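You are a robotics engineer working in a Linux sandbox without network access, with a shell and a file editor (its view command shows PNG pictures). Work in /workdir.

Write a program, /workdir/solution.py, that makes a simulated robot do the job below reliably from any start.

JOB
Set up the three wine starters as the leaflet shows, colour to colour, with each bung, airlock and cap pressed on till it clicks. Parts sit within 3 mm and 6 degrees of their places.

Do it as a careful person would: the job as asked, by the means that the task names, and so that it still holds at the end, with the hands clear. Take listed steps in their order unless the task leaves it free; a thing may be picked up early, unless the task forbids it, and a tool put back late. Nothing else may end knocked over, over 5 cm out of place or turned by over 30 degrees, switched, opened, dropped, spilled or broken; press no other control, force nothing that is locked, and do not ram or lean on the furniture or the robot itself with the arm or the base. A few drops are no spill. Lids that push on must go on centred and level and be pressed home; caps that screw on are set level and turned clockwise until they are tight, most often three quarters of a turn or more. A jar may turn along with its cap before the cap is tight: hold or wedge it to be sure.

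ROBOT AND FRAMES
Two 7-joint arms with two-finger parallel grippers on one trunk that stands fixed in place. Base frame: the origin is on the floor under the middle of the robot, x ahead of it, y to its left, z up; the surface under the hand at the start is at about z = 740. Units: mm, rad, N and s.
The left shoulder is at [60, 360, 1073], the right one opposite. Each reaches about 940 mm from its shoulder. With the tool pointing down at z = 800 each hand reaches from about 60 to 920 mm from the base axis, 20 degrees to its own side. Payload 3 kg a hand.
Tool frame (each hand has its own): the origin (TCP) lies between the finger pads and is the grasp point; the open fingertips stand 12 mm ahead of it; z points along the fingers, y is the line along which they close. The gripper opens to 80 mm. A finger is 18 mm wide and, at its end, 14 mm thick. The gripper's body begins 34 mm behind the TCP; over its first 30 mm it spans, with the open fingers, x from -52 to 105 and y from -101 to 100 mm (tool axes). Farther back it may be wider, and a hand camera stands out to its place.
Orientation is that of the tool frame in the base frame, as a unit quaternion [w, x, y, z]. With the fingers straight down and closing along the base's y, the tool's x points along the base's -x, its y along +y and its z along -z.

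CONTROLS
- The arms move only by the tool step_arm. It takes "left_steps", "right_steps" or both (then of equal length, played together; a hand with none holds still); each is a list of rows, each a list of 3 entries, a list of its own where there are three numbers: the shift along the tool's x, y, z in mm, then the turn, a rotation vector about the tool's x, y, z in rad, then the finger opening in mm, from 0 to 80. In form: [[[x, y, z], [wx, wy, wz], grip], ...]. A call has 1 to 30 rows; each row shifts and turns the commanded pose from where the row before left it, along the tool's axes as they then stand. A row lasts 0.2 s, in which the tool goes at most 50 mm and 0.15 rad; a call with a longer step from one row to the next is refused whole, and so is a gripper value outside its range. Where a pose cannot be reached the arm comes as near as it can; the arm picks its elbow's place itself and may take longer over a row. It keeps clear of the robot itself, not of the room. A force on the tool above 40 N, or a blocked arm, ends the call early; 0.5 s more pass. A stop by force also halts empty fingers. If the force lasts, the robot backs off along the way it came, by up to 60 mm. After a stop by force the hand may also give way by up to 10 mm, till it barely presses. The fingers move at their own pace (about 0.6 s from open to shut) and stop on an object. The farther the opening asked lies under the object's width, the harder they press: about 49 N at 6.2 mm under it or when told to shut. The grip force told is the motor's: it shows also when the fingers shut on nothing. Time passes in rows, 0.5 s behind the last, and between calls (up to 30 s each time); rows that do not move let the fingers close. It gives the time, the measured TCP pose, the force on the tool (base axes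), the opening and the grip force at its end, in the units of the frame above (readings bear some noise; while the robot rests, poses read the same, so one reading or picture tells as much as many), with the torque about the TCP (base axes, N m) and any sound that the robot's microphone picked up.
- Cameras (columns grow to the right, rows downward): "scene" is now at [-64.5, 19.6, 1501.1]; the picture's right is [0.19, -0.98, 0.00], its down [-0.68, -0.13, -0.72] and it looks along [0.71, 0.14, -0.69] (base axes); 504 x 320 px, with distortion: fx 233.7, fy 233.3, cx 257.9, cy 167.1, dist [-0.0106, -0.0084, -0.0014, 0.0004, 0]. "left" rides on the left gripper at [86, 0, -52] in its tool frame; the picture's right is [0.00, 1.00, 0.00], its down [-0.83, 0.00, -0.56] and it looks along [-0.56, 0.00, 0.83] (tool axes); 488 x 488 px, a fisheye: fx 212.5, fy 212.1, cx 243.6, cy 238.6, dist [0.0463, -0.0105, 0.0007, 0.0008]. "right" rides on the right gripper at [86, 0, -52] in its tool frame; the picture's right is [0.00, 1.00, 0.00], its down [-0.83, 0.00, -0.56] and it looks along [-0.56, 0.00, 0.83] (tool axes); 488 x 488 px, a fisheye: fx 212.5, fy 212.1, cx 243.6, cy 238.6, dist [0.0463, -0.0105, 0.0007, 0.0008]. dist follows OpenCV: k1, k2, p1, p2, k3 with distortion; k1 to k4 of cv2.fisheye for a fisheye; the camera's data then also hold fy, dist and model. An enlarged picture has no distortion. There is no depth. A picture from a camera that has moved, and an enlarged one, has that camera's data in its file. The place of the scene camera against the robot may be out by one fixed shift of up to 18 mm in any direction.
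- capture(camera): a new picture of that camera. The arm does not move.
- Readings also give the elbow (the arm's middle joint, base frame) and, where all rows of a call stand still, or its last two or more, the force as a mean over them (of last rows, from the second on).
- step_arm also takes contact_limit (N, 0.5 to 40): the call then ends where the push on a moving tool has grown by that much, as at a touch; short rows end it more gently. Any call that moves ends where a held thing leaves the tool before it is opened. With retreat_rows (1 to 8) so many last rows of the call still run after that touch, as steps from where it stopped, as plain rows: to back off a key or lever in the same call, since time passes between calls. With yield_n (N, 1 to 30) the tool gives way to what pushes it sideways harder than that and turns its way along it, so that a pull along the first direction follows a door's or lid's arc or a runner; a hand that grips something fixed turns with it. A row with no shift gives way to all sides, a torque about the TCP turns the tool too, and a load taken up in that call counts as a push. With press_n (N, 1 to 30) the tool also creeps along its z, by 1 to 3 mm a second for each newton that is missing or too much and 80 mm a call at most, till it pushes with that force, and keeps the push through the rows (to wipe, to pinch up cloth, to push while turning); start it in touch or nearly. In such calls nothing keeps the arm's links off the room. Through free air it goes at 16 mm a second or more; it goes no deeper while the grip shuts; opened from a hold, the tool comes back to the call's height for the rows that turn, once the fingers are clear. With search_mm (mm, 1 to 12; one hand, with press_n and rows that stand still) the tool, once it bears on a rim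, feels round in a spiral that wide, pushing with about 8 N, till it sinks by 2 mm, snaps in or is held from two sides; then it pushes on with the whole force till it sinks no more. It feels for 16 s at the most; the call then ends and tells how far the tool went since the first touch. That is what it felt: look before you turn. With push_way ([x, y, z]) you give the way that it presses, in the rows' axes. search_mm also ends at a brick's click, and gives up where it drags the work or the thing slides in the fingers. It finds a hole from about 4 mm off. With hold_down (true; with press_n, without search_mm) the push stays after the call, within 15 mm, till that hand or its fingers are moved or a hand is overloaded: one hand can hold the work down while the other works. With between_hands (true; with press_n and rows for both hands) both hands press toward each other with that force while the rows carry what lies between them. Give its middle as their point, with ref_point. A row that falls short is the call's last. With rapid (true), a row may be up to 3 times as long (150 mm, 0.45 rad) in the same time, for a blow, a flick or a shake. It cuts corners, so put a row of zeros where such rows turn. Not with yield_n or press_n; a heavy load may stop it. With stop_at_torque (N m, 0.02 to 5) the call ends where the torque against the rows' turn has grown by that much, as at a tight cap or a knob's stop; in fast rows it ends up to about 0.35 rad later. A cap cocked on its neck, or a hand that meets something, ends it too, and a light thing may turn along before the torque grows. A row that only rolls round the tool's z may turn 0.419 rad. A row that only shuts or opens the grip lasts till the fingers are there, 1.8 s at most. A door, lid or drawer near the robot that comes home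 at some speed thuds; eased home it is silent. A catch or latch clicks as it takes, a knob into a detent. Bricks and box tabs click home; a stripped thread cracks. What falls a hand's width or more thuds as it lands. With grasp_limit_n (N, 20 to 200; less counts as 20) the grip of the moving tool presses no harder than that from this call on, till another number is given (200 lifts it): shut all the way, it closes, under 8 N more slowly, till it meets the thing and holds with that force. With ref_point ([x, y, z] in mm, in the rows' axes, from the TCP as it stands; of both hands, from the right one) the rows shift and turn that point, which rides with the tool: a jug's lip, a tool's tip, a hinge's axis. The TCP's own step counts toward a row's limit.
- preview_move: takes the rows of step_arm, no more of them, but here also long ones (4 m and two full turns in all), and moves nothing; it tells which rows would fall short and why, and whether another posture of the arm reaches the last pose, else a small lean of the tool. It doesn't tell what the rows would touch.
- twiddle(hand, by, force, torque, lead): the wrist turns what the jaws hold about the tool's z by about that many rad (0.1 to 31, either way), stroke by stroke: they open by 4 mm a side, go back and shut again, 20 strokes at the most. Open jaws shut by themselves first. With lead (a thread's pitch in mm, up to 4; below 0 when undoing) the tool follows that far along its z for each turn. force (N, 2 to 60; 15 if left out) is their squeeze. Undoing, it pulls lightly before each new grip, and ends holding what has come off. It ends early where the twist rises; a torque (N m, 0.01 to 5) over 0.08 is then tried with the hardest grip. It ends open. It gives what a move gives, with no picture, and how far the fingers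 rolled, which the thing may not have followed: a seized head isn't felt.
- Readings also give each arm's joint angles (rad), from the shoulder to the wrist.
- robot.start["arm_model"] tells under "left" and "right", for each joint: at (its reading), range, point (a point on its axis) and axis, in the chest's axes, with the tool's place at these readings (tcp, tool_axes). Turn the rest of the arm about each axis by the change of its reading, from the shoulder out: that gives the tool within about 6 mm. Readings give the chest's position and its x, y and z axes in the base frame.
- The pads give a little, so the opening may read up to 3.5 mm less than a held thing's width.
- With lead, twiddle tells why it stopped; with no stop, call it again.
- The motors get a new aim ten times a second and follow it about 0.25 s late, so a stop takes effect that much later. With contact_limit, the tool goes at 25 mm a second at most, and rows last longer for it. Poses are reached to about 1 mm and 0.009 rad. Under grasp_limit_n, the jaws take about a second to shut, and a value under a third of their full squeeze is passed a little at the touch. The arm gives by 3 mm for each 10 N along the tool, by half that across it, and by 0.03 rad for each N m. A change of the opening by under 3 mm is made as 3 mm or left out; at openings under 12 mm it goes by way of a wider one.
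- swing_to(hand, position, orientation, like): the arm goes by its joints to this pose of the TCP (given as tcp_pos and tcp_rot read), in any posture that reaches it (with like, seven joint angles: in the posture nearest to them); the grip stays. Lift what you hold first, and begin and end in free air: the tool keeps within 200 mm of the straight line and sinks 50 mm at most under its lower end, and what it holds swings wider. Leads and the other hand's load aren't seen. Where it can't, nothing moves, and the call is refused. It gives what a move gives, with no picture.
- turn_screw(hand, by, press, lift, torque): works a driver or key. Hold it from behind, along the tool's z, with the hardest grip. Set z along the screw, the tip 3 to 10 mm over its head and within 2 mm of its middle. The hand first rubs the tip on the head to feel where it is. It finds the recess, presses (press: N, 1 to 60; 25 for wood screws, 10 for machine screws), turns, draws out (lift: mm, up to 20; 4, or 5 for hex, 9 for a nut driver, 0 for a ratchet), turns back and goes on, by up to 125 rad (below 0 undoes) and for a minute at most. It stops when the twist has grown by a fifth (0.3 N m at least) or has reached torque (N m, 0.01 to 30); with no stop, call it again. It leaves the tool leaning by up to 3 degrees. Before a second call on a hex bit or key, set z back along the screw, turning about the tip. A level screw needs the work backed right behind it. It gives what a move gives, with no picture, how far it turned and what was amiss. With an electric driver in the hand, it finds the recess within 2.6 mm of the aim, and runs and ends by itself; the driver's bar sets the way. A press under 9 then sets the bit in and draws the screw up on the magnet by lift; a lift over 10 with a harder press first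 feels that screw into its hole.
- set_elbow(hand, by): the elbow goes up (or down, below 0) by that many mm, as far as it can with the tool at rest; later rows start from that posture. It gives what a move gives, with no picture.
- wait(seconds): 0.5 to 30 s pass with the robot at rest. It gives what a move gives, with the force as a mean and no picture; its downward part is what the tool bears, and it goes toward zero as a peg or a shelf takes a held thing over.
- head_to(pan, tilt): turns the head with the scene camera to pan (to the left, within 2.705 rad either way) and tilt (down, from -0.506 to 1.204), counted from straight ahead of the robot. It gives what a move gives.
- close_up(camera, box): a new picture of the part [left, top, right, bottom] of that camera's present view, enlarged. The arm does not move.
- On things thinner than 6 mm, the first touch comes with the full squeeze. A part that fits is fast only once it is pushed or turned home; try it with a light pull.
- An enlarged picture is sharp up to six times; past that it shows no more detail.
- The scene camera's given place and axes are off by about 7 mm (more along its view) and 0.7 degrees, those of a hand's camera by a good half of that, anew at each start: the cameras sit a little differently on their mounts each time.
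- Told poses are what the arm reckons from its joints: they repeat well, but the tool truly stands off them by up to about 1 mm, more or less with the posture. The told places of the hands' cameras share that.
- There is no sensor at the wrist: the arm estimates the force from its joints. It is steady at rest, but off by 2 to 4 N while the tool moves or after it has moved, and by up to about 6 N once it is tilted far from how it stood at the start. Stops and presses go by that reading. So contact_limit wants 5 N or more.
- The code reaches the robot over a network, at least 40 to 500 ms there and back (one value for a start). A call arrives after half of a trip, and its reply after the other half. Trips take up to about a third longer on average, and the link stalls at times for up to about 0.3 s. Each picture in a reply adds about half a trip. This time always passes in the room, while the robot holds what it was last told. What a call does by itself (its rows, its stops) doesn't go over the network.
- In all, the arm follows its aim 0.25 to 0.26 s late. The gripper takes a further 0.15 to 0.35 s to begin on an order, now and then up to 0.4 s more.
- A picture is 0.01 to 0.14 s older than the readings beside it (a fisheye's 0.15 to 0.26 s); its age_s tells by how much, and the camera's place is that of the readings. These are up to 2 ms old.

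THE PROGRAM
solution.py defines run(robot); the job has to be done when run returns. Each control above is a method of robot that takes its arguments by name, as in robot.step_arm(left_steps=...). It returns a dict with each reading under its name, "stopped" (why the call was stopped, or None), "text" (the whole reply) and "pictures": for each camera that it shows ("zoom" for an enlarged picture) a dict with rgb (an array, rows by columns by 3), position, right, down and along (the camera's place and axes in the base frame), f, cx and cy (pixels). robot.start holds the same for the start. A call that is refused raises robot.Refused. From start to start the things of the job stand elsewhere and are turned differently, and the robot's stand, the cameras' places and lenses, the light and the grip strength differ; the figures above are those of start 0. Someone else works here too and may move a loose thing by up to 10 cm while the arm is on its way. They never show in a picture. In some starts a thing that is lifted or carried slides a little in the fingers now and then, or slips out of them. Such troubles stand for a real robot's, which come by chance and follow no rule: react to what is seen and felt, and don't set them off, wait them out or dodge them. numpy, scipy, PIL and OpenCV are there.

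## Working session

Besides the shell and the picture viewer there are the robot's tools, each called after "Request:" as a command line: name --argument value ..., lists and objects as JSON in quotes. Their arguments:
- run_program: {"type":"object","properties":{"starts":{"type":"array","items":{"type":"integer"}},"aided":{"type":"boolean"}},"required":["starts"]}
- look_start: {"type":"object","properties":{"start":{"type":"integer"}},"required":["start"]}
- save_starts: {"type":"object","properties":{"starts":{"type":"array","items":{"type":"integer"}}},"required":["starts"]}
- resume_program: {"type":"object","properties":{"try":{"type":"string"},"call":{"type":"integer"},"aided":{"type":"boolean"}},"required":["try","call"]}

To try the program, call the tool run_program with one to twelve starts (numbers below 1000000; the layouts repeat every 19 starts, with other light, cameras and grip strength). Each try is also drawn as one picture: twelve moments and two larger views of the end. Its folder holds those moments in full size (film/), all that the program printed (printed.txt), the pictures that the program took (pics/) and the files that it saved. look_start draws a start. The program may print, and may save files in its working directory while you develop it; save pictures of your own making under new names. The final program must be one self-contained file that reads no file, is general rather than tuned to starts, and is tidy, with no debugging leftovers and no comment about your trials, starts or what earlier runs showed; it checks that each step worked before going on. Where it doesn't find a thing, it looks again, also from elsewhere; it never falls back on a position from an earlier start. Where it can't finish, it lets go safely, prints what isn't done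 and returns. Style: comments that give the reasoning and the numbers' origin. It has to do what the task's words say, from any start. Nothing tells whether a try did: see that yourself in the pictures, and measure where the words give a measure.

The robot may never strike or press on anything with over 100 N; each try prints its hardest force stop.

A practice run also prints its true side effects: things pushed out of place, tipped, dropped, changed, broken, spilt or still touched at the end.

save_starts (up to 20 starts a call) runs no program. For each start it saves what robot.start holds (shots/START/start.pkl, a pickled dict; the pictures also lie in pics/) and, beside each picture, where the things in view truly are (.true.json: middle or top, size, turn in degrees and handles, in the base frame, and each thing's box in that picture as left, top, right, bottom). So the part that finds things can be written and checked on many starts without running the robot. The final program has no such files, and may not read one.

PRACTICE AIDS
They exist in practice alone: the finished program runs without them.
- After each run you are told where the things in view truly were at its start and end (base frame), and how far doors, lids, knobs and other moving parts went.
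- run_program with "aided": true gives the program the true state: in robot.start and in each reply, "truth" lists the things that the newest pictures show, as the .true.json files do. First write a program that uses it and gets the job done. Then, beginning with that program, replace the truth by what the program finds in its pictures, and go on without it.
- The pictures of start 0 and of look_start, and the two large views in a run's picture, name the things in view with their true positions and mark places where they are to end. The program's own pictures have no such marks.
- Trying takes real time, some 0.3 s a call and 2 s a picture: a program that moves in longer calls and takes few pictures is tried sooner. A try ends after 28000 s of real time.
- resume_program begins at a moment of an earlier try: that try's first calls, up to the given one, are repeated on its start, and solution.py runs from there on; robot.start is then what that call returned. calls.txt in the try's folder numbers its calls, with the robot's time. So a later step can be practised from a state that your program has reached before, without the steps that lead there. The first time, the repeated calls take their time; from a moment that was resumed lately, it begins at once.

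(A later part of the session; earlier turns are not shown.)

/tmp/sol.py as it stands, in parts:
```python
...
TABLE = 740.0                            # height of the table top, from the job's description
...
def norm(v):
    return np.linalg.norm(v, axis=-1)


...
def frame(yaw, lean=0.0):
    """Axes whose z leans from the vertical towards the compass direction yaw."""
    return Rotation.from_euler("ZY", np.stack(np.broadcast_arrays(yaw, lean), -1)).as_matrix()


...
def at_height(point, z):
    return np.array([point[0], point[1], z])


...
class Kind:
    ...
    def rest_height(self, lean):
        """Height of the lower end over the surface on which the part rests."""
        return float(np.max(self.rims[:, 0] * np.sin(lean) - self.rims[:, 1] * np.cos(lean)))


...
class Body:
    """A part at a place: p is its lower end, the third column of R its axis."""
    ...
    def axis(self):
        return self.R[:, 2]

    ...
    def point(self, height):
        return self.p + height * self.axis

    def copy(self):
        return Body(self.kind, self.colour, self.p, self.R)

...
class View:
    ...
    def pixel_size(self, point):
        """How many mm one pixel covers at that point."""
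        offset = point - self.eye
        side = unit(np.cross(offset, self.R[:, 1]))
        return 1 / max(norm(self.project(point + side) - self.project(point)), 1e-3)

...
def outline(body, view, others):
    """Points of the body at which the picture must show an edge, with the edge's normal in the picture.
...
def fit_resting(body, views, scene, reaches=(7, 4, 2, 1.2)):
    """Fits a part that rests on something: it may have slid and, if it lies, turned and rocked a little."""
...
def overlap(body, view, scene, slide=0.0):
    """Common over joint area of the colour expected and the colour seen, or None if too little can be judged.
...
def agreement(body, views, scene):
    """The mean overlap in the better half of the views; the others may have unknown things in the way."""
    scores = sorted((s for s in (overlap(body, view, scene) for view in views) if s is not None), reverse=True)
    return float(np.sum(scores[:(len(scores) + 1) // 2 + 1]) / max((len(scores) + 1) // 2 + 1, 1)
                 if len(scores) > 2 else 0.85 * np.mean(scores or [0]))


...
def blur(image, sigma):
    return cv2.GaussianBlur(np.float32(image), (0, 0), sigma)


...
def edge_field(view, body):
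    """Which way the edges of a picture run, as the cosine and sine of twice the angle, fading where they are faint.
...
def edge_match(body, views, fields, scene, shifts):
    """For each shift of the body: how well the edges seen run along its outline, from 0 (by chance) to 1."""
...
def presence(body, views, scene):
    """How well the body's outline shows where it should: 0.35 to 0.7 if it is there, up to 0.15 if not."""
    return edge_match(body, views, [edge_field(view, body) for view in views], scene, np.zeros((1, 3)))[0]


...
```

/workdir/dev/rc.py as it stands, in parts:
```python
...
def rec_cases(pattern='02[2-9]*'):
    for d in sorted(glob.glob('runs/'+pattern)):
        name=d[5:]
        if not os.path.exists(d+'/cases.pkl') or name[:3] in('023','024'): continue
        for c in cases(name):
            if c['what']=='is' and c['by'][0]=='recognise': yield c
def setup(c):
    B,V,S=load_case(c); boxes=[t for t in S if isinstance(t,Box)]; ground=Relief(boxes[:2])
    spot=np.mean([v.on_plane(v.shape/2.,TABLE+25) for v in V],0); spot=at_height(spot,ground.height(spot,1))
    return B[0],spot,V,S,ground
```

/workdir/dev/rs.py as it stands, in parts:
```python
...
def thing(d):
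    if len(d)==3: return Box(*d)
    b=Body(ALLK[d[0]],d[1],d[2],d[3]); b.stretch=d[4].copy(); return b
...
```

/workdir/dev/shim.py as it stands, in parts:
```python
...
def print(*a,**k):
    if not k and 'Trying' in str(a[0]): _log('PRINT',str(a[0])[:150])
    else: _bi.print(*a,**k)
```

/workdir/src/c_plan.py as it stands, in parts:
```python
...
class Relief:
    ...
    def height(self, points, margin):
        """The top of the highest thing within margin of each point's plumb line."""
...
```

```bash
cd /workdir && cat src/e_job.py
```

```text
# ----------------------------------------------------------------------------- the job

class Job:
    HOVER = 45.0                      # over a part, to look at it before taking it
    PRESSES = (24.0, 30.0, 35.0)      # N, tried in turn; the arm itself gives up at 40
    TRIES = 10                        # moves for one part, detours and mishaps included

    def __init__(self, robot):
        self.robot = robot
        self.arms = [Arm(robot, side) for side in ("left", "right")]
        self.parts = {}               # by kind and colour, each where it was last seen
        self.home, self.lost = [], set()      # parts that are in place, and parts that have to be looked for
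        self.block = self.drainer = self.leaflet = self.table = None

    def things(self, *but):
        things = [*self.block.things(), self.drainer, self.leaflet, *self.parts.values()] if self.block else []
        return [thing for thing in things if thing is not None and thing not in but]

    def ground(self):
        return Relief([self.block.plate, self.drainer])

    def stack(self, part):
        """What carries the part when it is home, from the block upward."""
        if part.kind is THERMOMETER:
            return [self.block.pocket]
        return [self.block.rings[part.colour]] + [self.parts[k, part.colour] for k in STACK[:STACK.index(part.kind)]]

    def goal(self, part):
        return Body(part.kind, part.colour, at_height(self.stack(part)[-1].p, TABLE + part.kind.seat))

    # ------------------------------------------------------------------------- the two arms

    def park(self, arm):
        """High and out at its own side, where the other arm does not come."""
        arm.travel(np.array([400, arm.linkage.side * 500, 1080]), tool_axes(0), self.things())
        arm.busy = False

    def use(self, arm):
        for other in self.arms:
            if other.busy and other is not arm:
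                self.park(other)
        arm.busy = True

    # ------------------------------------------------------------------------- finding things

    def tour(self, places):
        """Views by each arm from (x, y to its own side, yaw), from higher than anything on the table."""
        views = {arm: [] for arm in self.arms}
        for arm in self.arms:
            self.use(arm)
            for x, y, yaw in places:
                side = arm.linkage.side
                arm.travel(np.array([x, side * y, 1080]), tool_axes(side * yaw), self.things())
                views[arm].append(arm.look())
        return views

    def calibrate(self, arm, block):
        """Finds how the camera sits on the hand, from views of the rings at three yaws and two heights.

        The hand stays over the bottles, which are 120 high, and short of where the leaflet can be.
        """
        side, shoulder = arm.linkage.side, at_height(arm.linkage.shoulder, 0)
        reach = np.array([np.clip(block.p[0], 400, 620), block.p[1], 0]) - shoulder
        over = shoulder + reach * min(1, 680 / norm(reach))
        self.use(arm)
        views = []
        for p, yaw in (((680, side * 250, 1080), -2.0), (over + 1010 * UP, -2.6), (over + 940 * UP, -1.0),
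                       (over + 1010 * UP, 0.6)):
            arm.go((np.array(p, float), tool_axes(side * yaw)))
            views.append(arm.look())
        share, _, arm.mount = fit_block(block, views, [], calibrate=True)
        if share < 0.5:
            raise Trouble("the rings of the warming block do not show clearly")
        return views

    def survey(self):
        """Calibrates both cameras and finds everything; where something is missing, it looks again from elsewhere."""
        views = {arm: [arm.view(self.robot.start["pictures"][arm.side])] for arm in self.arms}
        for arm in self.arms:
            arm.go((at_height(arm.p, 1080), arm.R))
            self.park(arm)
            views[arm].append(arm.look())
        for places in ([(500, 150, 0.0)], [(650, 0, -1.5), (400, 300, -1.5)], None):
            block = find_block(sum(views.values(), []))
            if block or not places:
                break
            views = self.tour(places)
        if not block:
            raise Trouble("the warming block was not found")
        for arm in self.arms:
            views[arm] += self.calibrate(arm, block)
            for view in views[arm]:
                view.remount(arm.mount)
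        views = sum(views.values(), [])
        for places in ([(600, 400, 0.0), (650, 50, 0.0)], [(400, 100, -1.5), (700, 450, -2.5)], None):
            try:
                return self.take_stock(block, views)
            except Trouble:
                if not places:
                    raise
                views += sum(self.tour(places).values(), [])

    def take_stock(self, block, views):
        """The plainest parts come first, so that their colour is not taken for that of a fainter one."""
        parts, scene = [], block.things()
        for kind, least in ((BUNG, 0.55), (CAP, 0.6), (BOTTLE, 0.25)):
            for colour in COLOURS:
                found = candidates(Body(kind, colour, (0, 0, TABLE + kind.found_at)), views, scene + parts)
                if not found or found[0][0] < least:
                    raise Trouble(f"the {colour} {kind.name} was not found")
                fit_resting(found[0][1], views, scene + parts)
                parts.append(found[0][1])
        airlocks = find_airlocks(parts[:3], views, scene + parts)
        if not airlocks:
            raise Trouble("the airlocks were not found")
        drainer = draining_block(parts[:3], airlocks)
        parts += airlocks
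        card = find_leaflet(views, scene + parts + [drainer], beyond=block.p[0])
        if not card:
            raise Trouble("the leaflet was not found")
        self.block, self.drainer, self.leaflet = block, drainer, card
        self.parts = {(part.kind, part.colour): part for part in parts}
        self.table = find_table(views, self.things())
        # From afar the thermometer is only a hint. It is looked at closely when its turn comes.
        thermometer = Body(THERMOMETER, None, (0, 0, 0), frame(0.0, np.pi))
        spot = likeliest_spot(thermometer, views, self.things(), self.ground(), self.table, [])
        thermometer.p = spot + THERMOMETER.height * UP
        self.parts[THERMOMETER, None] = thermometer
        self.lost.add(thermometer)

    def locate(self, part):
        """Finds a part anew: where it last was, then at the likeliest spots round there, then all over the table."""
        scene, spot, half, tried, views = self.things(part), part.point(part.kind.bulk), part.size + 25, [], []
        for attempt in range(8):
            spot = at_height(spot, self.ground().height(spot, 1))
            arm, poses = plan_views(self.arms, spot, Relief(scene))
            close = []
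            for pose in poses:
                self.use(arm)
                arm.travel(*pose, self.things())
                views.append(arm.look())
                close.append(arm.look_closely(views[-1], Box(spot + 25 * UP, (half, half, 25)).skin(200)))
            body = recognise(part, spot, close, scene, self.ground()) if close else None
            if body:
                part.p, part.R = body.p, body.R
                self.lost.remove(part)
                return
            tried.append(spot)
            if attempt == 3 or not views:
                views += sum(self.tour([(450, 400, 0.0), (700, 350, -2.0), (600, 0, -1.0)]).values(), [])
            spot = likeliest_spot(part, views, scene, self.ground(), self.table, tried)
        raise Trouble(f"the {part} was not found again")

    def find_block_again(self, view):
        """Measures the block in a view, since the told poses stray by a millimetre from one posture to the next."""
        if fit_block(self.block, [view], self.things(), shift=5.0)[0] < 0.4:
            block = find_block([view])
            if block:
                self.block.place(block.p, block.yaw)
            if fit_block(self.block, [view], self.things(*self.home))[0] < 0.3:
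                raise Trouble("the warming block does not show where it was")
        for part in self.home:
            part.p = at_height(self.stack(part)[0].p, part.p[2])

    # ------------------------------------------------------------------------- taking a part

    def confirm(self, arm, part, within):
        """Measures a resting part anew; it has to lie within so many mm of where it was believed to be."""
        if part.is_fallen_bottle:      # its glossy label only mirrors at so flat an angle; the grip's width has to tell
            return
        scene, before, close = self.things(part), part.copy(), [arm.look_closely(arm.look(), part.skin())]
        fit_resting(part, close, scene)
        if is_gone(part, close, scene) or norm(part.middle - before.middle) > within:
            self.lost.add(part)
            raise Trouble(f"the {part} is not where it was")

    def take(self, part, move):
        """Looks at the part from above it and again between the open fingers, as someone may move it till then."""
        arm = move.arm
        self.use(arm)
        arm.opening = move.grip.width + SPARE
        p, R = move.grip.pose(part, move.take_spin)
        arm.travel(p + self.HOVER * UP, R, self.things())
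        self.confirm(arm, part, within=8)
        p, R = move.grip.pose(part, move.take_spin)
        arm.go((at_height(p, arm.p[2]), R))
        if not arm.lower(p, R):
            self.lost.add(part)
            raise Trouble(f"the fingers met something on their way to the {part}")
        self.confirm(arm, part, within=4)
        arm.set_fingers(0)
        if not arm.grips(move.grip):
            raise Trouble(f"the fingers closed to {arm.width} mm on the {part}")
        across = arm.R[:, 1]      # the pads centre it
        part.p = part.p - across * (across @ (part.point(move.grip.height) - arm.p))
        arm.hold(part)

    # ------------------------------------------------------------------------- setting it down

    def aim(self, part, move, offset):
        """Looks at the part in the fingers, where it may have slid, and at its place; brings it straight over that."""
        arm, scene, under = move.arm, self.things(part), self.stack(part)[-2:]
        for _ in range(3):
            if not arm.grips(move.grip):
                raise Trouble(f"the {part} has slipped out")
            arm.hold(part)
            wide = arm.look()
            close = [arm.look_closely(wide, np.vstack([part.skin(), under[-1].skin()]))]
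            fit_held(part, close, scene, arm.p, arm.R[:, 1])
            if is_gone(part, close, scene):
                raise Trouble(f"the {part} does not show in the fingers")
            arm.hold(part)
            self.find_block_again(wide)
            if part.kind is not BOTTLE:
                fit(under, close, self.things(), (1.5, 1.5, 0), reaches=(3, 2, 1.2))
            move.place = self.goal(part)
            move.place.p += offset * unit(at_height(part.middle - wide.eye, 0))
            p, R = arm.pose_for(move.place)
            p = p + self.lift(part) * UP
            small = norm(p - arm.p) < 4 and norm(rotvec(arm.R.T @ R)) < 0.05
            arm.go((p, R))
            if small:
                return

    @staticmethod
    def lift(part):
        """How far over its place a part is held for aiming; the airlock would hide the bung's hole from nearer."""
        return part.kind.entry + (30 if part.kind is AIRLOCK else 20)

    def lower_into(self, arm, part, place):
        """Down till it touches. Tells whether that is at its place or, for a part still to be pressed, half way in."""
        p, R = arm.pose_for(place)
        for limit in (arm.TOUCH, arm.TOUCH, 10.0):
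            arm.feel(p - 5 * UP, R, limit)
            if part.p[2] - place.p[2] < (part.kind.entry / 2 if part.kind in CLICKING else 5):
                return True
        return False

    def press(self, arm):
        """Pushes down, harder each time, till a click is heard. The arm gives 0.7 mm for each newton."""
        for force in self.PRESSES:
            if not arm.clicked:
                arm.feel(arm.p - (0.75 * force + 4) * UP, arm.R, force, step=2.0)
        return arm.clicked

    def release(self, part, move, place):
        move.arm.let_go(move.grip.width + SPARE)
        part.p, part.R = place.p.copy(), place.R
        move.arm.rise(self.HOVER)

    def put_home(self, part, move):
        arm = move.arm
        p, R = move.grip.pose(move.place, move.put_spin)
        arm.travel(p + self.lift(part) * UP, R, self.things(part))
        for offset in (0, 2, -2, 4, -4):     # along the camera's sight, which it judges least well
            self.aim(part, move, offset)
            arm.clicked = False
            if self.lower_into(arm, part, move.place) and (part.kind not in CLICKING or self.press(arm)):
                break
            arm.rise(move.place.p[2] + self.lift(part) - part.p[2])
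        else:
            raise Trouble(f"the {part} did not go into its place")
        self.release(part, move, move.place)
        self.confirm(arm, part, within=5)
        self.home.append(part)

    def put_down(self, part, move, place, spin):
        """Sets the part down elsewhere than at home. It has to be found anew, since it may roll as it is let go."""
        arm = move.arm
        p, R = move.grip.pose(place, spin)
        arm.travel(p + self.HOVER * UP, R, self.things(part))
        p, R = arm.pose_for(place)
        arm.go((p + 15 * UP, R))
        self.lower_into(arm, part, place)
        self.release(part, move, place)
        self.lost.add(part)

    def recover(self, part, move, origin):
        """Frees the hand after a mishap: a part still held goes back where it came from."""
        arm = move.arm
        if arm.load and arm.grips(move.grip):
            self.put_down(part, move, origin, move.take_spin)
        elif arm.load or arm.opening == 0:
            arm.let_go(move.grip.width + SPARE)
            part.p, part.R = at_height(part.p, TABLE), np.eye(3)
            self.lost.add(part)

    # ------------------------------------------------------------------------- the steps

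    def around_goal(self, part):
        return Relief(self.things(part, *self.stack(part)[1:]))

    def direct_move(self, part):
        return cheapest_moves(self.arms, [part], [self.goal(part)], Relief(self.things(part)), self.around_goal(part))[0]

    def move_home(self, part):
        """The move to its place or, where no one grip serves well at both ends, a detour; None once it is there."""
        if part in self.home:
            return None
        move, now = self.direct_move(part), Relief(self.things(part))
        if move.cost > 5:
            move = min(move, cheapest_detour(self.arms, part, self.goal(part), now, now, self.around_goal(part),
                                             self.table))
        return move

    def move_aside(self, part, coming):
        """A detour for a part that would be hard to reach once the coming ones are home; None if it needs none."""
        others, arrivals = self.things(*self.waiting(part.kind)), [self.goal(other) for other in coming]
        before, after = (taking_cost(self.arms, part, Relief(things)) for things in (others, others + arrivals))
        if after <= before + 4:
            return None
        now, later = Relief(self.things(part)), Relief(self.things(part) + arrivals)
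        return cheapest_detour(self.arms, part, self.goal(part), now, later, self.around_goal(part), self.table)

    def handle(self, part, next_move):
        """Makes the moves that next_move() asks for, till it asks for none."""
        for arm in self.arms:
            arm.linkage.shunned.clear()
        for _ in range(self.TRIES):
            if part in self.lost:
                self.locate(part)
            move, origin = next_move(), None
            if move is None:
                return
            if not move.arm:
                raise Trouble(f"no grip reaches the {part}")
            try:
                self.take(part, move)
                origin = part.copy()
                if norm(move.place.p - self.goal(part).p) < 1:
                    self.put_home(part, move)
                else:
                    self.put_down(part, move, move.place, move.put_spin)
            except Trouble as trouble:
                print(f"Trying again: {trouble}.")
                move.arm.linkage.shunned.append((move.arm.p, move.arm.R))
                self.recover(part, move, origin)
        raise Trouble(f"the {part} could not be put in place")

    def waiting(self, *kinds):
        return [part for kind in kinds for part in self.parts.values() if part.kind is kind and part not in self.home]

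    def do(self):
        """The leaflet's steps in their order. Within a step the order is free, and the easiest part goes first."""
        self.survey()
        for number, kind in enumerate(STEPS):
            for part in self.waiting(*STEPS[number + 1:]):
                with suppress(Trouble):      # it is tried again in its own step
                    self.handle(part, lambda: self.move_aside(part, self.waiting(kind)))
            while self.waiting(kind):
                part = min(self.waiting(kind), key=self.direct_move)
                self.handle(part, lambda: self.move_home(part))

    def finish(self):
        """Takes the hands clear; what one of them still holds is first set down where it is."""
        for arm in self.arms:
            if arm.load:
                arm.feel(arm.p - (arm.load[0].skin()[:, 2].min() - TABLE) * UP, arm.R)
                arm.let_go(arm.width + SPARE)
            if arm.busy:
                self.park(arm)


def run(robot):
    job = Job(robot)
    try:
        job.do()
        print("The three starters and the thermometer are set up.")
    except (Trouble, robot.Refused) as trouble:
        print(f"Stopped: {trouble}.")
        print("Not done:", ", ".join(map(str, job.waiting(*STEPS))) or "everything")
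    try:
        job.finish()
    except (Trouble, robot.Refused) as trouble:
        print(f"The hands could not be parked: {trouble}.")
```

```bash
cd /workdir && cat dev/shim.py dev/drop.py dev/rs.py dev/rc.py dev/pl.py dev/tr.sh dev/L.sh mkr.py mk.sh /tmp/x1.py; ls; ls runs 2>/dev/null | tail -30
```

```text
# ---- dev shim
import pickle as _pk, time as _tm, traceback as _tb
_NAMES={'red':'damson','yellow':'elderflower','blue':'bilberry'}
class _Proxy:
    def __init__(s,robot):
        s.__dict__.update(_r=robot,truth={},n=0,t=0.0,last=None,joints={},pics=0,f=open('log.txt','w'))
        s._take(robot.start)
    def _take(s,r):
        for t in r.get('truth') or []: s.truth[t['name']]=dict(t,n=s.n)
        s.joints.update({h:r[h+'_joint angles'] for h in('left','right') if h+'_joint angles' in r})
        s.__dict__.update(t=r.get('time',s.t),last=r)
    def __getattr__(s,k):
        a=getattr(s._r,k)
        if k in('start','Refused'): return a
        def call(**kw):
            before=s.joints.get(kw.get('hand'))
            r=a(**kw); s.__dict__['n']+=1; s.__dict__['pics']+=k in('capture','close_up'); s._take(r)
            if k=='swing_to': _log('   swing',kw['hand'],'from',before,'to',r[kw['hand']+'_joint angles'])
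            if r.get('stopped') or r.get('heard'):
                side='left' if 'left_steps' in kw else 'right'
                _log(f"   [{k} lim={kw.get('contact_limit')}] stop={str(r.get('stopped')).split('): ')[-1][:44]} heard={r.get('heard')} F={r.get(side+'_wrist_force')} z={r.get(side+'_tcp_pos',[0,0,0])[2]} w={r.get(side+'_grip_width')}")
            return r
        return call
_P=None
def _log(*a):
    print(f'{_P.n:4d} {_P.t:6.1f}',*a,file=_P.f,flush=True)
def _true(part):
    for n,t in _P.truth.items():
        w=n.split()
        if w[-1]==part.kind.name and (part.colour is None or w[0] in (part.colour,_NAMES[part.colour])): return t
def _err(part):
    t=_true(part)
    est=f'{part.middle.round(1)} lean {np.degrees(part.lean):.1f}'
    if not t: return est
    return f"{est} err {(part.middle-t['centre']).round(1)} tilt {t['tilt']} age {_P.n-t['n']}"
def _state(job):
    return dict(n=_P.n,parts={(k.name,c):(b.p.copy(),b.R.copy()) for (k,c),b in job.parts.items()},home=[(b.kind.name,b.colour) for b in job.home],
        lost=[(b.kind.name,b.colour) for b in job.lost],block=job.block and (job.block.p.copy(),job.block.yaw),
        boxes=[b and (b.middle,b.half,b.R) for b in (job.drainer,job.leaflet)],table=None if job.table is None else np.packbits(job.table),
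        arms=[dict(gain=a.gain,mount=a.mount,busy=a.busy,opening=a.opening,width=a.width) for a in job.arms])
_S=[]
def _wrap(cls,name,after=None,before=None):
    f=getattr(cls,name)
    def g(self,*a,**k):
        if before: before(self,*a)
        t=_tm.process_time()
        try: r=f(self,*a,**k)
        except Trouble as e:
            _log(name,'TROUBLE',e)
            if 'get there' in str(e): _log('   ',{k:v for k,v in _P.last.items() if any(w in k for w in('tcp','joint','elbow'))},_P.last['text'].split('head pan')[-1][:400])
            raise
        if after: after(self,r,_tm.process_time()-t,*a)
        return r
    setattr(cls,name,g)
def _snap(job,what):
    _S.append(dict(_state(job),what=what)); _pk.dump(_S,open('states.pkl','wb'))
def _a_survey(job,r,dt):
    _log('survey cpu',round(dt),'block',job.block.p.round(1),round(np.degrees(job.block.yaw),1),[a.mount.round(3).tolist() for a in job.arms])
    for b in job.parts.values(): _log('  ',b,_err(b))
    _snap(job,'survey')
_wrap(Job,'survey',_a_survey)
def _lp(j,m,dt,p,*a):
    if m is not None: _log('plan',p,'aside' if a else '',round(m.cost,2),*([m.arm.side,'slant',round(np.degrees(np.arctan2(-m.grip.turn[0,2],-m.grip.turn[2,2]))),'h',round(m.grip.height,1),'w',m.grip.width,'spins',np.degrees([m.take_spin,m.put_spin]).round(),'to',m.place.p.round(),round(m.place.lean,2)] if m.arm else []),'cpu',round(dt,1)); _snap(j,'plan '+str(p))
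_wrap(Job,'move_home',_lp); _wrap(Job,'move_aside',_lp)
_wrap(Job,'locate',lambda j,r,dt,p:(_log('located',p,_err(p),'cpu',round(dt)),_snap(j,'located')))
def _inhand(a,p):
    t=_true(p); return (np.array(t['centre'])-a.p)@a.R if t else np.zeros(3)
def _rel(j,p,m,h):
    a=m.arm; t=_true(p); u=j.stack(p)[-1]; tu=_true(u) if u.kind not in(RING,POCKET) else None
    out=f" slid(tool) {(_inhand(a,p)-_P.h0).round(1)}"
    if h and t and tu:
        ah=unit(at_height(-a.R[:,0],0)); e=(p.middle-t['centre'])-(u.middle-tu['centre']); out+=f' REL ahead {e@ah:.1f} across {e@a.R[:,1]:.1f}'
    return out
_wrap(Job,'take',lambda j,r,dt,p,m:(_P.__dict__.update(h0=_inhand(m.arm,p)),_log('taken',_err(p),'w',m.arm.width),_snap(j,'taken')))
_wrap(Job,'aim',lambda j,r,dt,p,m,*o:(_log('aimed',_err(p),_rel(j,p,m,True)),_snap(j,'aimed')))
_wrap(Job,'lower_into',lambda j,r,dt,a,p,pl:_log('lowered',r,_err(p),'over',round(p.p[2]-pl.p[2],1)))
_wrap(Job,'press',lambda j,r,dt,a,*x:_log('pressed',r,_err(a.load[0]) if a.load else None))
for _n in('put_home','put_down'): _wrap(Job,_n,lambda j,r,dt,p,*a:(_log('put',_err(p)),_snap(j,'put')))
_fit,_is,_fb,_vi=fit,presence,fit_block,View.__init__
_C=[]
def _vinit(v,pic,gain,mount,pose,opening):
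    _vi(v,pic,gain,mount,pose,opening); v.tag=dict(k=_P.pics,gain=np.array(gain),mount=np.array(mount),opening=opening)
View.__init__=_vinit
def _d(t):
    return (t.kind.name,t.colour,t.p.copy(),t.R.copy(),t.stretch.copy()) if isinstance(t,Body) else (t.middle,t.half,t.R)
def _rec(what,bodies,views,scene,**k):
    import inspect
    _C.append(dict(what=what,n=_P.n,by=[f.function for f in inspect.stack()[2:5]],bodies=[_d(b) for b in bodies],views=[v.tag for v in views],scene=[_d(t) for t in scene],truth=_true(bodies[0]),**k))
def fit(bodies,views,scene,*a,**k):
    old=bodies[0].copy()
    import inspect
    if inspect.stack()[2].function=='recognise': return _fit(bodies,views,scene,*a,**k)
    if _P.verbose: _rec('fit',bodies,views,scene,a=a,k=k)
    r=_fit(bodies,views,scene,*a,**k)
    if _P.verbose: _log('    fit',bodies[-1],np.round(r,2),'moved',(bodies[0].middle-old.middle).round(1),round(np.degrees(norm(bodies[0].axis-old.axis)),1))
    return r
def fit_block(block,*a,**k):
    old=block.p.copy(); r=_fb(block,*a,**k); _log('    fit_block',round(r[0],2),r[1],'moved',(block.p-old).round(1)); return r
def presence(body,views,scene):
    import inspect
    m=_is(body,views,scene)
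    if inspect.stack()[1].function=='<lambda>': return m
    _rec('is',[body],views,scene); _pk.dump(_C,open('cases.pkl','wb'))
    t=_true(body); near=bool(t and _P.n-t['n']<2 and norm(body.middle-t['centre'])<7)
    _log('    is_there',body,round(m,2),'WRONG' if t and (m>0.2)!=near and body.kind is not THERMOMETER else ''); return m
def _restore(job,st):
    kinds={k.name:k for k in (*STACK,THERMOMETER)}
    job.parts={(kinds[k],c):Body(kinds[k],c,*v) for (k,c),v in st['parts'].items()}
    job.home=[job.parts[kinds[k],c] for k,c in st['home']]; job.lost={job.parts[kinds[k],c] for k,c in st['lost']}
    job.block=WarmingBlock(*st['block']); job.drainer,job.leaflet=[Box(*b) for b in st['boxes']]
    sh=table_grid(CELL).shape[:2]; job.table=np.unpackbits(st['table'])[:sh[0]*sh[1]].reshape(sh)>0
    for a,d in zip(job.arms,st['arms']): a.__dict__.update(d)
_run=run
def run(robot):
    global _P
    _P=_Proxy(robot); _P.__dict__['verbose']=False
    _wrap(Job,'survey',lambda *a:_P.__dict__.update(verbose=True))
    try: _run(_P)
    except Exception:
        _log(_tb.format_exc()); print(_tb.format_exc()[-700:])
import builtins as _bi
def print(*a,**k):
    if not k and 'Trying' in str(a[0]): _log('PRINT',str(a[0])[:150])
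    else: _bi.print(*a,**k)

# ---- dev: drops on purpose, and goes on past failures
_CHANCE=0.2
_dropped=set(); _put0=Job.put_home; _handle0=Job.handle; _waiting0=Job.waiting; _failed=[]; _rng=None
def _put_drop(job,part,move):
    global _rng
    if _rng is None: _rng=np.random.default_rng(int(job.block.p[0]*1000))
    if part not in _dropped:
        _dropped.add(part)
        if _rng.random()<_CHANCE:
            a=move.arm; a.go((a.p+100*UP,a.R)); a.go((a.p+10*UP,a.R@rot([0,_rng.uniform(-.12,.12),0])))
            a.set_fingers(move.grip.width+SPARE); a.set_fingers(0); _log('DROPPED',part,_true(part))
            raise Trouble('dropped')
    return _put0(job,part,move)
Job.put_home=_put_drop
def _handle_on(job,part,nm):
    try: _handle0(job,part,nm)
    except Trouble as t:
        if 'move_home' not in nm.__code__.co_names: _log('aside failed',t); raise
        print('FAILED',t); _snap(job,'failed'); _failed.append(part)
Job.handle=_handle_on
Job.waiting=lambda job,*k:[p for p in _waiting0(job,*k) if not any(u in _failed for u in [p,*job.stack(p)])]
import sys,os; sys.path[:0]=['dev','.']
exec(open('dev/t_cal.py').read().split("if __name__")[0]); exec(''.join(open(f'src/{n}.py').read() for n in('c_plan','d_arm','e_job'))+open('dev/world.py').read())
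np.set_printoptions(linewidth=200,precision=2,suppress=True)
KINDS={k.name:k for k in (*STACK,THERMOMETER)}
class Run:
    def __init__(s,name):
        s.d=f'runs/{name}/'; s.S=pickle.load(open(s.d+'states.pkl','rb'))
        s.files=sorted(os.path.basename(f)[:-4] for f in glob.glob(s.d+'pics/*.png'))
    def state(s,i):
        st=s.S[i]; j=Job.__new__(Job)
        j.parts={(KINDS[k],c):Body(KINDS[k],c,*v) for (k,c),v in st['parts'].items()}
        j.home=[j.parts[KINDS[k],c] for k,c in st['home']]; j.lost=[j.parts[KINDS[k],c] for k,c in st['lost']]
        j.block=WarmingBlock(*st['block']); j.drainer,j.leaflet=[Box(*b) for b in st['boxes']]
        sh=table_grid(CELL).shape[:2]; j.table=np.unpackbits(st['table'])[:sh[0]*sh[1]].reshape(sh)>0
        return j
    def view(s,f,opening=44,side=None):
        i=s.files.index(f)
        if side is None:
            side=next(x.split('_')[1] for x in s.files[i::-1] if x.split('_')[1] in('left','right'))
        a=s.S[0]['arms'][side=='right']
        return mk(loadpic(s.d+'pics/'+f),a['gain'],a['mount'],opening)
    def zooms(s): return [f for f in s.files if 'zoom' in f]
def sheet(ims,cols,w=480,out='/tmp/m.png'):
    ims=[cv2.resize(i,(w,w),interpolation=cv2.INTER_AREA) for i in ims]
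    while len(ims)%cols: ims.append(ims[0]*0)
    cv2.imwrite(out,np.vstack([np.hstack(ims[i:i+cols]) for i in range(0,len(ims),cols)]))
ALLK={k.name:k for k in (*STACK,THERMOMETER,RING,POCKET)}
def thing(d):
    if len(d)==3: return Box(*d)
    b=Body(ALLK[d[0]],d[1],d[2],d[3]); b.stretch=d[4].copy(); return b
def cases(name):
    d=f'runs/{name}/'; fs=sorted((os.path.basename(f)[:-4] for f in glob.glob(d+'pics/*.png')),key=lambda f:int(f.split('_')[0])); fs=[f for f in fs if not f.startswith('000')]
    for c in pickle.load(open(d+'cases.pkl','rb')):
        c['files']=[d+'pics/'+fs[v['k']-1] for v in c['views']]; c['run']=name
        yield c
def load_case(c):
    V=[mk(loadpic(f),v['gain'],v['mount'],v['opening']) for f,v in zip(c['files'],c['views'])]
    B=[thing(d) for d in c['bodies']]; S=[thing(d) for d in c['scene']]
    S=[t for t in S if not(isinstance(t,Body) and any(t.kind is b.kind and t.colour==b.colour for b in B))]
    return B,V,S
__name__='x'
exec(open('dev/rs.py').read())
def rec_cases(pattern='02[2-9]*'):
    for d in sorted(glob.glob('runs/'+pattern)):
        name=d[5:]
        if not os.path.exists(d+'/cases.pkl') or name[:3] in('023','024'): continue
        for c in cases(name):
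            if c['what']=='is' and c['by'][0]=='recognise': yield c
def setup(c):
    B,V,S=load_case(c); boxes=[t for t in S if isinstance(t,Box)]; ground=Relief(boxes[:2])
    spot=np.mean([v.on_plane(v.shape/2.,TABLE+25) for v in V],0); spot=at_height(spot,ground.height(spot,1))
    return B[0],spot,V,S,ground
exec(open('dev/sv2.py').read())
class FA:
    def __init__(s,st,side): s.linkage=Linkage(st,side); s.side=side; s.busy=False
def job_for(s):
    st=pickle.load(open(f'shots/{s}/start.pkl','rb')); T=all_truth(s); parts,o=truth_bodies(T)
    j=Job.__new__(Job); j.arms=[FA(st,'left'),FA(st,'right')]; j.block=o['block']; j.drainer=o['drainer']; j.home=[]; j.lost=set()
    if 'leaflet' not in o: o['leaflet']=leaflet([max(max(b.p[0]+b.kind.radius for b in parts.values())+20,780),100,0],0.)
    j.leaflet=o['leaflet']; j.parts={(KINDS[k],c):b for (k,c),b in parts.items()}
    g=table_grid(CELL); j.table=(g[...,0]>270)&(abs(g[...,1])<600)&(g[...,0]<930)
    return j,T
def sim(j,part,nm):
    out=[]
    for _ in range(5):
        m=nm()
        if m is None: break
        if not m.arm: out.append('NONE'); j.home.append(part); break
        out.append(f'{m.arm.side[0]}{m.cost:.1f}')
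        if norm(m.place.p-j.goal(part).p)<1: j.home.append(part)
        for a in j.arms: a.busy=a is m.arm
        part.p,part.R=m.place.p.copy(),m.place.R
    else: out.append('LOOP'); j.home.append(part)
    if out: j.row.append(('ASIDE '+str(part)+':' if 'move_aside' in nm.__code__.co_names else (part.colour or 'T')[0]+':')+'>'.join(out))
def play(j):
    j.row=[]; j.survey=lambda:None; j.handle=lambda p,nm:sim(j,p,nm); j.do(); return ' '.join(j.row)
if __name__=='__main__':
  for s in map(int,sys.argv[1:]):
    j,T=job_for(s); t=T['dial thermometer']; p=j.parts[THERMOMETER,None]
    p.R=frame(np.radians(t['yaw'])+np.pi/2,np.radians(t['tilt'])); p.p=np.array(t['centre'])-24*p.axis; p.p[2]=740+THERMOMETER.rest_height(p.lean)
    t0=time.time(); print(s,play(j),round(time.time()-t0),flush=True)
#!/bin/bash
# troubles of runs
for d in "$@"; do echo "== $d"; grep -E "TROUBLE|DROPPED|Traceback|aside failed" runs/$d/log.txt | grep -vE " (put_home|put_down) TROUBLE.*(slipped|does not show in|dropped)" | sed -E "s/\{'name.*'centre': (\[[^]]*\]).*'tilt': ([0-9]+).*/\1 t\2/; s/^ *([0-9]+) +[0-9.]+ /\1 /; s/TROUBLE //; s/the fingers met something on their way to/MET/; s/is not where it was/NOTTHERE/; s/\.0//g" | cut -c1-110 | awk '{k=$0; sub(/^[0-9]+ /,"",k); if(k==last){n++}else{if(n)printf " x%d",n+1; if(NR>1)printf " | "; printf "%s",$0; n=0}; last=k} END{if(n)printf " x%d",n+1; print ""}'; done
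#!/bin/bash
# L.sh run from to [width]
awk -v a=$2 -v b=$3 '$1>=a && $1<=b' runs/$1/log.txt | grep -vE "fit_block|is_there|    fit |PRINT" | sed -E "s/^ *([0-9]+) +[0-9.]+ +/\1 /; s/the force on the tool changed by as much as /touch/; s/heard=None //; s/step_arm //; s/_tcp_//g; s/_joint angles/q/g; s/'//g" | cut -c1-${4:-200}
# mkr.py run what_substring [extra.py]: builds a solution that resumes from a saved state; prints the call number
import sys,pickle,base64,subprocess,zlib
run,what=sys.argv[1:3]
S=pickle.load(open(f'runs/{run}/states.pkl','rb'))
st=S[int(what)] if what.lstrip('-').isdigit() else next(s for s in S if what in s['what'])
subprocess.run(['./mk.sh','dev'])
body=open(sys.argv[3]).read() if len(sys.argv)>3 else ''
open('solution.py','a').write(f'''
import base64 as _b64, zlib as _zl
_ST=_pk.loads(_zl.decompress(_b64.b64decode({base64.b64encode(zlib.compress(pickle.dumps(st)))!r})))
_init=Job.__init__
def _init2(job,robot):
    start0=_pk.loads(_zl.decompress(_b64.b64decode({base64.b64encode(zlib.compress(pickle.dumps({k:v for k,v in pickle.load(open("shots/0/start.pkl","rb")).items() if k=="arm_model"})))!r})))
    st=robot._r.start; st.setdefault('arm_model',start0['arm_model'])
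    st['pictures']=dict(st.get('pictures') or {{}})
    for side in ('left','right'): st['pictures'][side]=robot.capture(camera=side)['pictures'][side]
    _init(job,robot); _restore(job,_ST); _P.__dict__['verbose']=True; _snap(job,'resumed')
Job.__init__=_init2
Job.survey=lambda job:None
'''+body)
print('resume at call',st['n'],st['what'])
#!/bin/sh
# mk.sh [dev]
cd /workdir; cat src/a_things.py src/b_vision.py src/c_plan.py src/d_arm.py src/e_job.py > /tmp/sol.py
if [ "$1" = dev ]; then cat dev/shim.py >> /tmp/sol.py; fi
python3 -m pyflakes /tmp/sol.py 2>/dev/null; python3 -c "import ast;ast.parse(open('/tmp/sol.py').read())" && cp /tmp/sol.py solution.py
def _do(job):
    p=job.parts[BOTTLE,'blue']; job.handle(p,lambda:job.move_home(p))
Job.do=_do
dev
mk.sh
mkr.py
mont.py
pics
runs
shots
solution.py
src
start0
truth.py
020_start2
021_start10
021_start11
021_start12
021_start13
021_start14
021_start15
021_start17
021_start18
021_start4
021_start6
021_start7
021_start9
022_start4
023_start4
024_start4
025_start42
025_start44
025_start45
025_start47
025_start48
025_start49
025_start50
025_start51
025_start52
025_start53
025_start55
025_start56
026_start0
027_start0
```

```bash
cd /workdir && cat > /tmp/b1.py <<'E'
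exec(open('dev/rc.py').read())
n=0
for c in rec_cases('02[0-9]*'):
    t=c['truth']; b=thing(c['bodies'][0])
    e=norm(b.middle-t['centre']) if t else -1
    print(n,c['run'][-7:],c['n'],b,'lean',round(np.degrees(b.lean)),'true tilt',t and t['tilt'],'err',round(e,1),'z',t and t['centre'][2]); n+=1
E
python3 /tmp/b1.py | awk '{printf "%s | ", $0} END{print ""}' | cut -c1-7000
```

```text
0 _start4 36 thermometer lean 93 true tilt 92 err 2.8 z 758.0 | 1 _start4 58 red bottle lean 91 true tilt 90 err 3.3 z 768.0 | 2 _start4 84 yellow bottle lean 90 true tilt 90 err 41.5 z 768.0 | 3 _start4 99 yellow bottle lean 89 true tilt 90 err 2.8 z 768.0 | 4 _start4 184 yellow bottle lean 90 true tilt 90 err 2.8 z 768.0 | 5 _start4 231 blue bottle lean 91 true tilt 91 err 2.2 z 767.0 | 6 _start4 247 blue bottle lean 90 true tilt 91 err 2.7 z 767.0 | 7 _start4 263 blue bottle lean 90 true tilt 91 err 2.1 z 767.0 | 8 _start4 280 blue bottle lean 90 true tilt 91 err 2.7 z 767.0 | 9 _start4 298 blue bottle lean 90 true tilt 91 err 1.8 z 767.0 | 10 _start4 313 blue bottle lean 90 true tilt 91 err 2.3 z 767.0 | 11 _start4 329 blue bottle lean 90 true tilt 91 err 3.9 z 767.0 | 12 _start4 345 blue bottle lean 90 true tilt 91 err 3.0 z 767.0 | 13 _start4 361 blue bottle lean 90 true tilt 91 err 2.5 z 767.0 | 14 _start4 393 yellow bung lean 0 true tilt 0 err 1.3 z 779.0 | 15 start42 34 thermometer lean 95 true tilt 92 err 2.8 z 758.0 | 16 start42 57 red bottle lean 91 true tilt 90 err 0.9 z 768.0 | 17 start42 81 red bottle lean 90 true tilt 90 err 1.7 z 768.0 | 18 start42 206 blue bung lean 0 true tilt 0 err 2.0 z 779.0 | 19 start42 250 yellow airlock lean 0 true tilt 0 err 1.4 z 799.0 | 20 start42 323 red cap lean 90 true tilt 0 err 60.3 z 748.0 | 21 start42 331 red cap lean 0 true tilt 0 err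 1.4 z 748.0 | 22 start42 415 thermometer lean 65 true tilt 65 err 2.2 z 751.0 | 23 start44 36 thermometer lean 93 true tilt 92 err 3.4 z 758.0 | 24 start44 62 blue bottle lean 90 true tilt 52 err 30.6 z 797.0 | 25 start44 70 blue bottle lean 90 true tilt 52 err 35.4 z 797.0 | 26 start44 78 blue bottle lean 90 true tilt 52 err 31.7 z 797.0 | 27 start44 86 blue bottle lean 90 true tilt 52 err 37.8 z 797.0 | 28 start44 116 blue bottle lean 0 true tilt 52 err 3.5 z 797.0 | 29 start44 124 blue bottle lean 90 true tilt 52 err 39.8 z 797.0 | 30 start44 208 red bung lean 0 true tilt 0 err 1.9 z 779.0 | 31 start44 306 yellow cap lean 90 true tilt 0 err 70.3 z 748.0 | 32 start44 314 yellow cap lean 0 true tilt 0 err 1.7 z 748.0 | 33 start44 364 thermometer lean 68 true tilt 65 err 1.8 z 751.0 | 34 start44 384 thermometer lean 65 true tilt 180 err 20.7 z 764.0 | 35 start44 393 thermometer lean 66 true tilt 180 err 299.3 z 764.0 | 36 start45 36 thermometer lean 96 true tilt 92 err 3.7 z 758.0 | 37 start45 58 blue bottle lean 90 true tilt 90 err 80.0 z 768.0 | 38 start45 66 blue bottle lean 90 true tilt 90 err 3.7 z 768.0 | 39 start45 93 blue bottle lean 90 true tilt 90 err 3.5 z 768.0 | 40 start45 124 blue bottle lean 90 true tilt 90 err 2.3 z 768.0 | 41 start45 251 blue bung lean 0 true tilt 0 err 1.2 z 779.0 | 42 start45 369 yellow cap lean 180 true tilt 0 err 200.7 z 748.0 | 43 start45 377 yellow cap lean 0 true tilt 0 err 1.1 z 748.0 | 44 start45 399 yellow cap lean 91 true tilt 180 err 18.2 z 748.0 | 45 start45 407 yellow cap lean 0 true tilt 180 err 0.5 z 748.0 | 46 start45 419 yellow cap lean 0 true tilt 180 err 0.6 z 748.0 | 47 start45 488 yellow cap lean 0 true tilt 180 err 0.6 z 748.0 | 48 start45 554 yellow cap lean 0 true tilt 180 err 0.3 z 748.0 | 49 start45 622 yellow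 cap lean 0 true tilt 180 err 0.8 z 748.0 | 50 start45 688 yellow cap lean 0 true tilt 180 err 0.3 z 748.0 | 51 start45 758 yellow cap lean 0 true tilt 180 err 0.4 z 748.0 | 52 start45 829 yellow cap lean 0 true tilt 180 err 0.9 z 748.0 | 53 start45 936 thermometer lean 67 true tilt 65 err 1.1 z 751.0 | 54 start47 36 thermometer lean 96 true tilt 92 err 3.9 z 758.0 | 55 start47 97 yellow bottle lean 90 true tilt 90 err 62.4 z 768.0 | 56 start47 184 red airlock lean 0 true tilt 0 err 1.0 z 799.0 | 57 start47 253 thermometer lean 65 true tilt 65 err 1.7 z 751.0 | 58 start47 278 thermometer lean 65 true tilt 65 err 1.4 z 751.0 | 59 start48 36 thermometer lean 95 true tilt 92 err 3.4 z 758.0 | 60 start48 77 blue bottle lean 91 true tilt 91 err 2.8 z 767.0 | 61 start48 96 blue bottle lean 90 true tilt 91 err 1.9 z 767.0 | 62 start49 36 thermometer lean 65 true tilt 65 err 4.3 z 751.0 | 63 start49 101 red bottle lean 90 true tilt 90 err 22.4 z 768.0 | 64 start49 121 red bottle lean 90 true tilt 90 err 0.5 z 768.0 | 65 start49 424 thermometer lean 66 true tilt 65 err 2.4 z 751.0 | 66 start49 448 thermometer lean 64 true tilt 65 err 1.5 z 751.0 | 67 start50 36 thermometer lean 68 true tilt 65 err 1.8 z 751.0 | 68 start50 60 yellow bottle lean 90 true tilt 87 err 27.6 z 770.0 | 69 start50 79 yellow bottle lean 90 true tilt 90 err 1.1 z 768.0 | 70 start50 98 yellow bottle lean 90 true tilt 90 err 1.7 z 768.0 | 71 start50 207 thermometer lean 67 true tilt 65 err 1.4 z 751.0 | 72 start51 34 thermometer lean 92 true tilt 92 err 1.3 z 758.0 | 73 start51 81 yellow bottle lean 89 true tilt 90 err 48.8 z 768.0 | 74 start51 91 yellow bottle lean 90 true tilt 90 err 35.1 z 768.0 | 75 start51 109 yellow bottle lean 91 true tilt 90 err 33.4 z 768.0 | 76 start51 132 yellow bottle lean 90 true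 tilt 90 err 1.8 z 768.0 | 77 start51 239 blue bung lean 0 true tilt 0 err 0.7 z 779.0 | 78 start51 303 red airlock lean 0 true tilt 0 err 0.6 z 799.0 | 79 start51 432 thermometer lean 65 true tilt 65 err 0.8 z 751.0 | 80 start52 105 thermometer lean 94 true tilt 92 err 1.9 z 758.0 | 81 start52 149 yellow bung lean 0 true tilt 0 err 1.5 z 779.0 | 82 start52 181 blue bung lean 0 true tilt 0 err 1.8 z 779.0 | 83 start52 287 blue cap lean 180 true tilt 180 err 1.0 z 748.0 | 84 start52 356 thermometer lean 65 true tilt 65 err 0.8 z 751.0 | 85 start53 36 thermometer lean 96 true tilt 92 err 3.2 z 758.0 | 86 start53 293 blue cap lean 0 true tilt 0 err 0.7 z 748.0 | 87 start53 397 thermometer lean 66 true tilt 65 err 3.2 z 751.0 | 88 start55 34 thermometer lean 93 true tilt 92 err 1.5 z 758.0 | 89 start55 56 red bottle lean 91 true tilt 90 err 2.0 z 768.0 | 90 start55 76 red bottle lean 92 true tilt 90 err 0.6 z 768.0 | 91 start55 123 yellow bottle lean 89 true tilt 91 err 40.1 z 767.0 | 92 start55 143 yellow bottle lean 91 true tilt 91 err 1.7 z 767.0 | 93 start55 395 thermometer lean 67 true tilt 65 err 4.7 z 751.0 | 94 start55 423 thermometer lean 66 true tilt 65 err 1.7 z 751.0 | 95 start55 450 thermometer lean 66 true tilt 65 err 2.2 z 751.0 | 96 start56 36 thermometer lean 94 true tilt 92 err 2.1 z 758.0 | 97 start56 81 blue bottle lean 90 true tilt 91 err 106.4 z 767.0 | 98 start56 89 blue bottle lean 90 true tilt 91 err 3.0 z 767.0 | 99 start56 108 blue bottle lean 91 true tilt 91 err 2.1 z 767.0 | 100 start56 136 blue bottle lean 91 true tilt 91 err 1.7 z 767.0 | 101 start56 271 yellow cap lean 0 true tilt 0 err 1.4 z 748.0 | 102 start56 425 thermometer lean 96 true tilt 180 err 31.4 z 764.0 | 103 start56 433 thermometer lean 180 true tilt 180 err 1.1 z 764.0 | 104 start56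 457 thermometer lean 95 true tilt 92 err 2.4 z 758.0 | 
```

```bash
cd /workdir && cat > /tmp/b2.py <<'E'
exec(open('dev/rc.py').read())
if os.path.exists('/tmp/newrec.py'): exec(open('/tmp/newrec.py').read())
sel=[int(a) for a in sys.argv[1:]]
for n,c in enumerate(rec_cases('02[0-9]*')):
    if sel and n not in sel: continue
    old,spot,V,S,ground=setup(c); t=c['truth']; t0=time.process_time()
    b=best_match(old,spot,V,S,ground); dt=time.process_time()-t0
    seen, whole = (sum(len(outline(b, view, things)[0]) for view in V) for things in (S, []))
    print(n,b.kind.name[:4],(b.colour or ' ')[0],'lean',round(np.degrees(b.lean)),t['tilt'],'err',round(norm(b.middle-t['centre'])),'was',round(norm(old.middle-t['centre'])),'pres %.2f'%presence(b,V,S),'agr %.2f'%(agreement(b,V,S) if b.colour else 0),'vis %.2f'%(seen/max(whole,1)),'off',round(norm((b.point(b.kind.bulk)-spot)[:2])),'trueoff',round(norm((t['centre']-spot)[:2])),'t',round(dt),flush=True)
E
cat > /tmp/newrec.py <<'E'
def best_match(part, spot, views, scene, ground):
    def shifts(reach, step):
        steps = np.arange(-reach, reach + 1, step)
        grid = np.array([(x, y, 0) for x in steps for y in steps])
        return grid[norm(grid) <= 1.2 * reach]

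    kind, guesses, rounds = part.kind, [], (shifts(part.size + 24, 2.0), shifts(6, 2.0))
    fields = [blur(edge_field(view, Body(kind, part.colour, spot)), 1.0 / view.pixel_size(spot)) for view in views]
    for level in np.unique(ground.height(spot + rounds[0], 1)):
        poses = [(lean, level + kind.rest_height(lean)) for lean in kind.leans]
        if kind.found_at and level > TABLE + kind.found_at:      # in a hole of the draining block
            poses.append((0.0, TABLE + kind.found_at))
        for lean, z in poses:
            for yaw in np.radians(np.arange(0, 360, 10)) if np.sin(lean) > 0.1 else [0.0]:
                body = Body(kind, part.colour, at_height(spot, z), frame(yaw, lean))
                body.p[:2] -= kind.bulk * body.axis[:2]
                if part.colour:
                    for view in views:
                        twin = body.copy()
                        overlap(twin, view, scene, slide=part.size + 24)
                        overlap(twin, view, scene, slide=8)
                        moves = rounds[1]
                        borne = ground.height(twin.point(kind.bulk) + moves, 1) == level
                        scores = edge_match(twin, views, fields, scene, moves) * borne
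                        twin.p += moves[scores.argmax()]
                        guesses.append((scores.max() + agreement(twin, views, scene) * borne.any(), twin))
                    continue
                for moves in rounds:
                    borne = ground.height(body.point(kind.bulk) + moves, 1) == level
                    scores = edge_match(body, views, fields, scene, moves) * borne
                    body.p += moves[scores.argmax()]
                guesses.append((scores.max(), body))
    best = [body for _, body in sorted(guesses, key=lambda pair: -pair[0])[:8]]
    for body in best:
        fit_resting(body, views, scene, reaches=(3, 2, 1.2, 1.2))
    return max(best, key=lambda b: presence(b, views, scene) + (agreement(b, views, scene) if b.colour else 0))
E
(python3 /tmp/b2.py 2 3 5 20 24 28 31 34 35 37 38 42 44 45 > /tmp/o1.txt &  python3 /tmp/b2.py 55 63 68 73 74 75 83 91 97 102 18 19 > /tmp/o2.txt; wait); cat /tmp/o1.txt /tmp/o2.txt
```

```text
2 bott y lean 90 90 err 199 was 41 pres 0.08 agr 0.02 vis 0.93 off 175 trueoff 223 t 2
3 bott y lean 90 90 err 40 was 3 pres 0.20 agr 0.21 vis 1.00 off 104 trueoff 150 t 2
5 bott b lean 91 91 err 2 was 2 pres 0.51 agr 0.68 vis 1.00 off 103 trueoff 119 t 3
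20 cap r lean 0 0 err 2 was 60 pres 0.81 agr 0.82 vis 1.00 off 89 trueoff 87 t 2
24 bott b lean 90 52 err 305 was 31 pres 0.12 agr 0.00 vis 1.00 off 136 trueoff 203 t 2
28 bott b lean 89 52 err 32 was 3 pres 0.13 agr 0.30 vis 0.91 off 92 trueoff 111 t 2
31 cap y lean 0 0 err 2 was 70 pres 0.80 agr 0.81 vis 1.00 off 73 trueoff 74 t 2
34 ther   lean 65 180 err 152 was 21 pres 0.12 agr 0.00 vis 1.00 off 40 trueoff 98 t 2
35 ther   lean 66 180 err 284 was 299 pres 0.25 agr 0.00 vis 0.46 off 43 trueoff 234 t 3
37 bott b lean 0 90 err 230 was 80 pres 0.30 agr 0.09 vis 0.86 off 77 trueoff 252 t 4
38 bott b lean 90 90 err 205 was 4 pres 0.21 agr 0.11 vis 0.91 off 73 trueoff 152 t 4
42 cap y lean 0 0 err 212 was 201 pres 0.02 agr 0.00 vis 1.00 off 81 trueoff 188 t 2
44 cap y lean 0 180 err 0 was 18 pres 0.74 agr 0.79 vis 1.00 off 46 trueoff 46 t 2
45 cap y lean 0 180 err 0 was 0 pres 0.74 agr 0.79 vis 1.00 off 20 trueoff 20 t 2
18 bung b lean 0 0 err 2 was 2 pres 0.80 agr 0.83 vis 0.97 off 69 trueoff 67 t 7
19 airl y lean 0 0 err 1 was 1 pres 0.63 agr 0.60 vis 0.82 off 93 trueoff 92 t 3
55 bott y lean 0 90 err 210 was 62 pres 0.20 agr 0.03 vis 1.00 off 74 trueoff 225 t 2
63 bott r lean 90 90 err 1 was 22 pres 0.43 agr 0.69 vis 1.00 off 51 trueoff 36 t 2
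68 bott y lean 90 87 err 353 was 28 pres 0.02 agr 0.00 vis 1.00 off 94 trueoff 254 t 2
73 bott y lean 90 90 err 1 was 49 pres 0.54 agr 0.64 vis 0.95 off 98 trueoff 92 t 2
74 bott y lean 92 90 err 0 was 35 pres 0.49 agr 0.60 vis 1.00 off 108 trueoff 101 t 2
75 bott y lean 89 90 err 11 was 33 pres 0.13 agr 0.16 vis 0.91 off 134 trueoff 141 t 4
83 cap b lean 180 180 err 1 was 1 pres 0.75 agr 0.80 vis 1.00 off 32 trueoff 33 t 2
91 bott y lean 90 91 err 93 was 40 pres 0.02 agr 0.07 vis 1.00 off 126 trueoff 229 t 2
97 bott b lean 90 91 err 481 was 106 pres 0.10 agr 0.00 vis 0.99 off 180 trueoff 316 t 2
102 ther   lean 180 180 err 1 was 31 pres 0.51 agr 0.00 vis 1.00 off 56 trueoff 55 t 2
```

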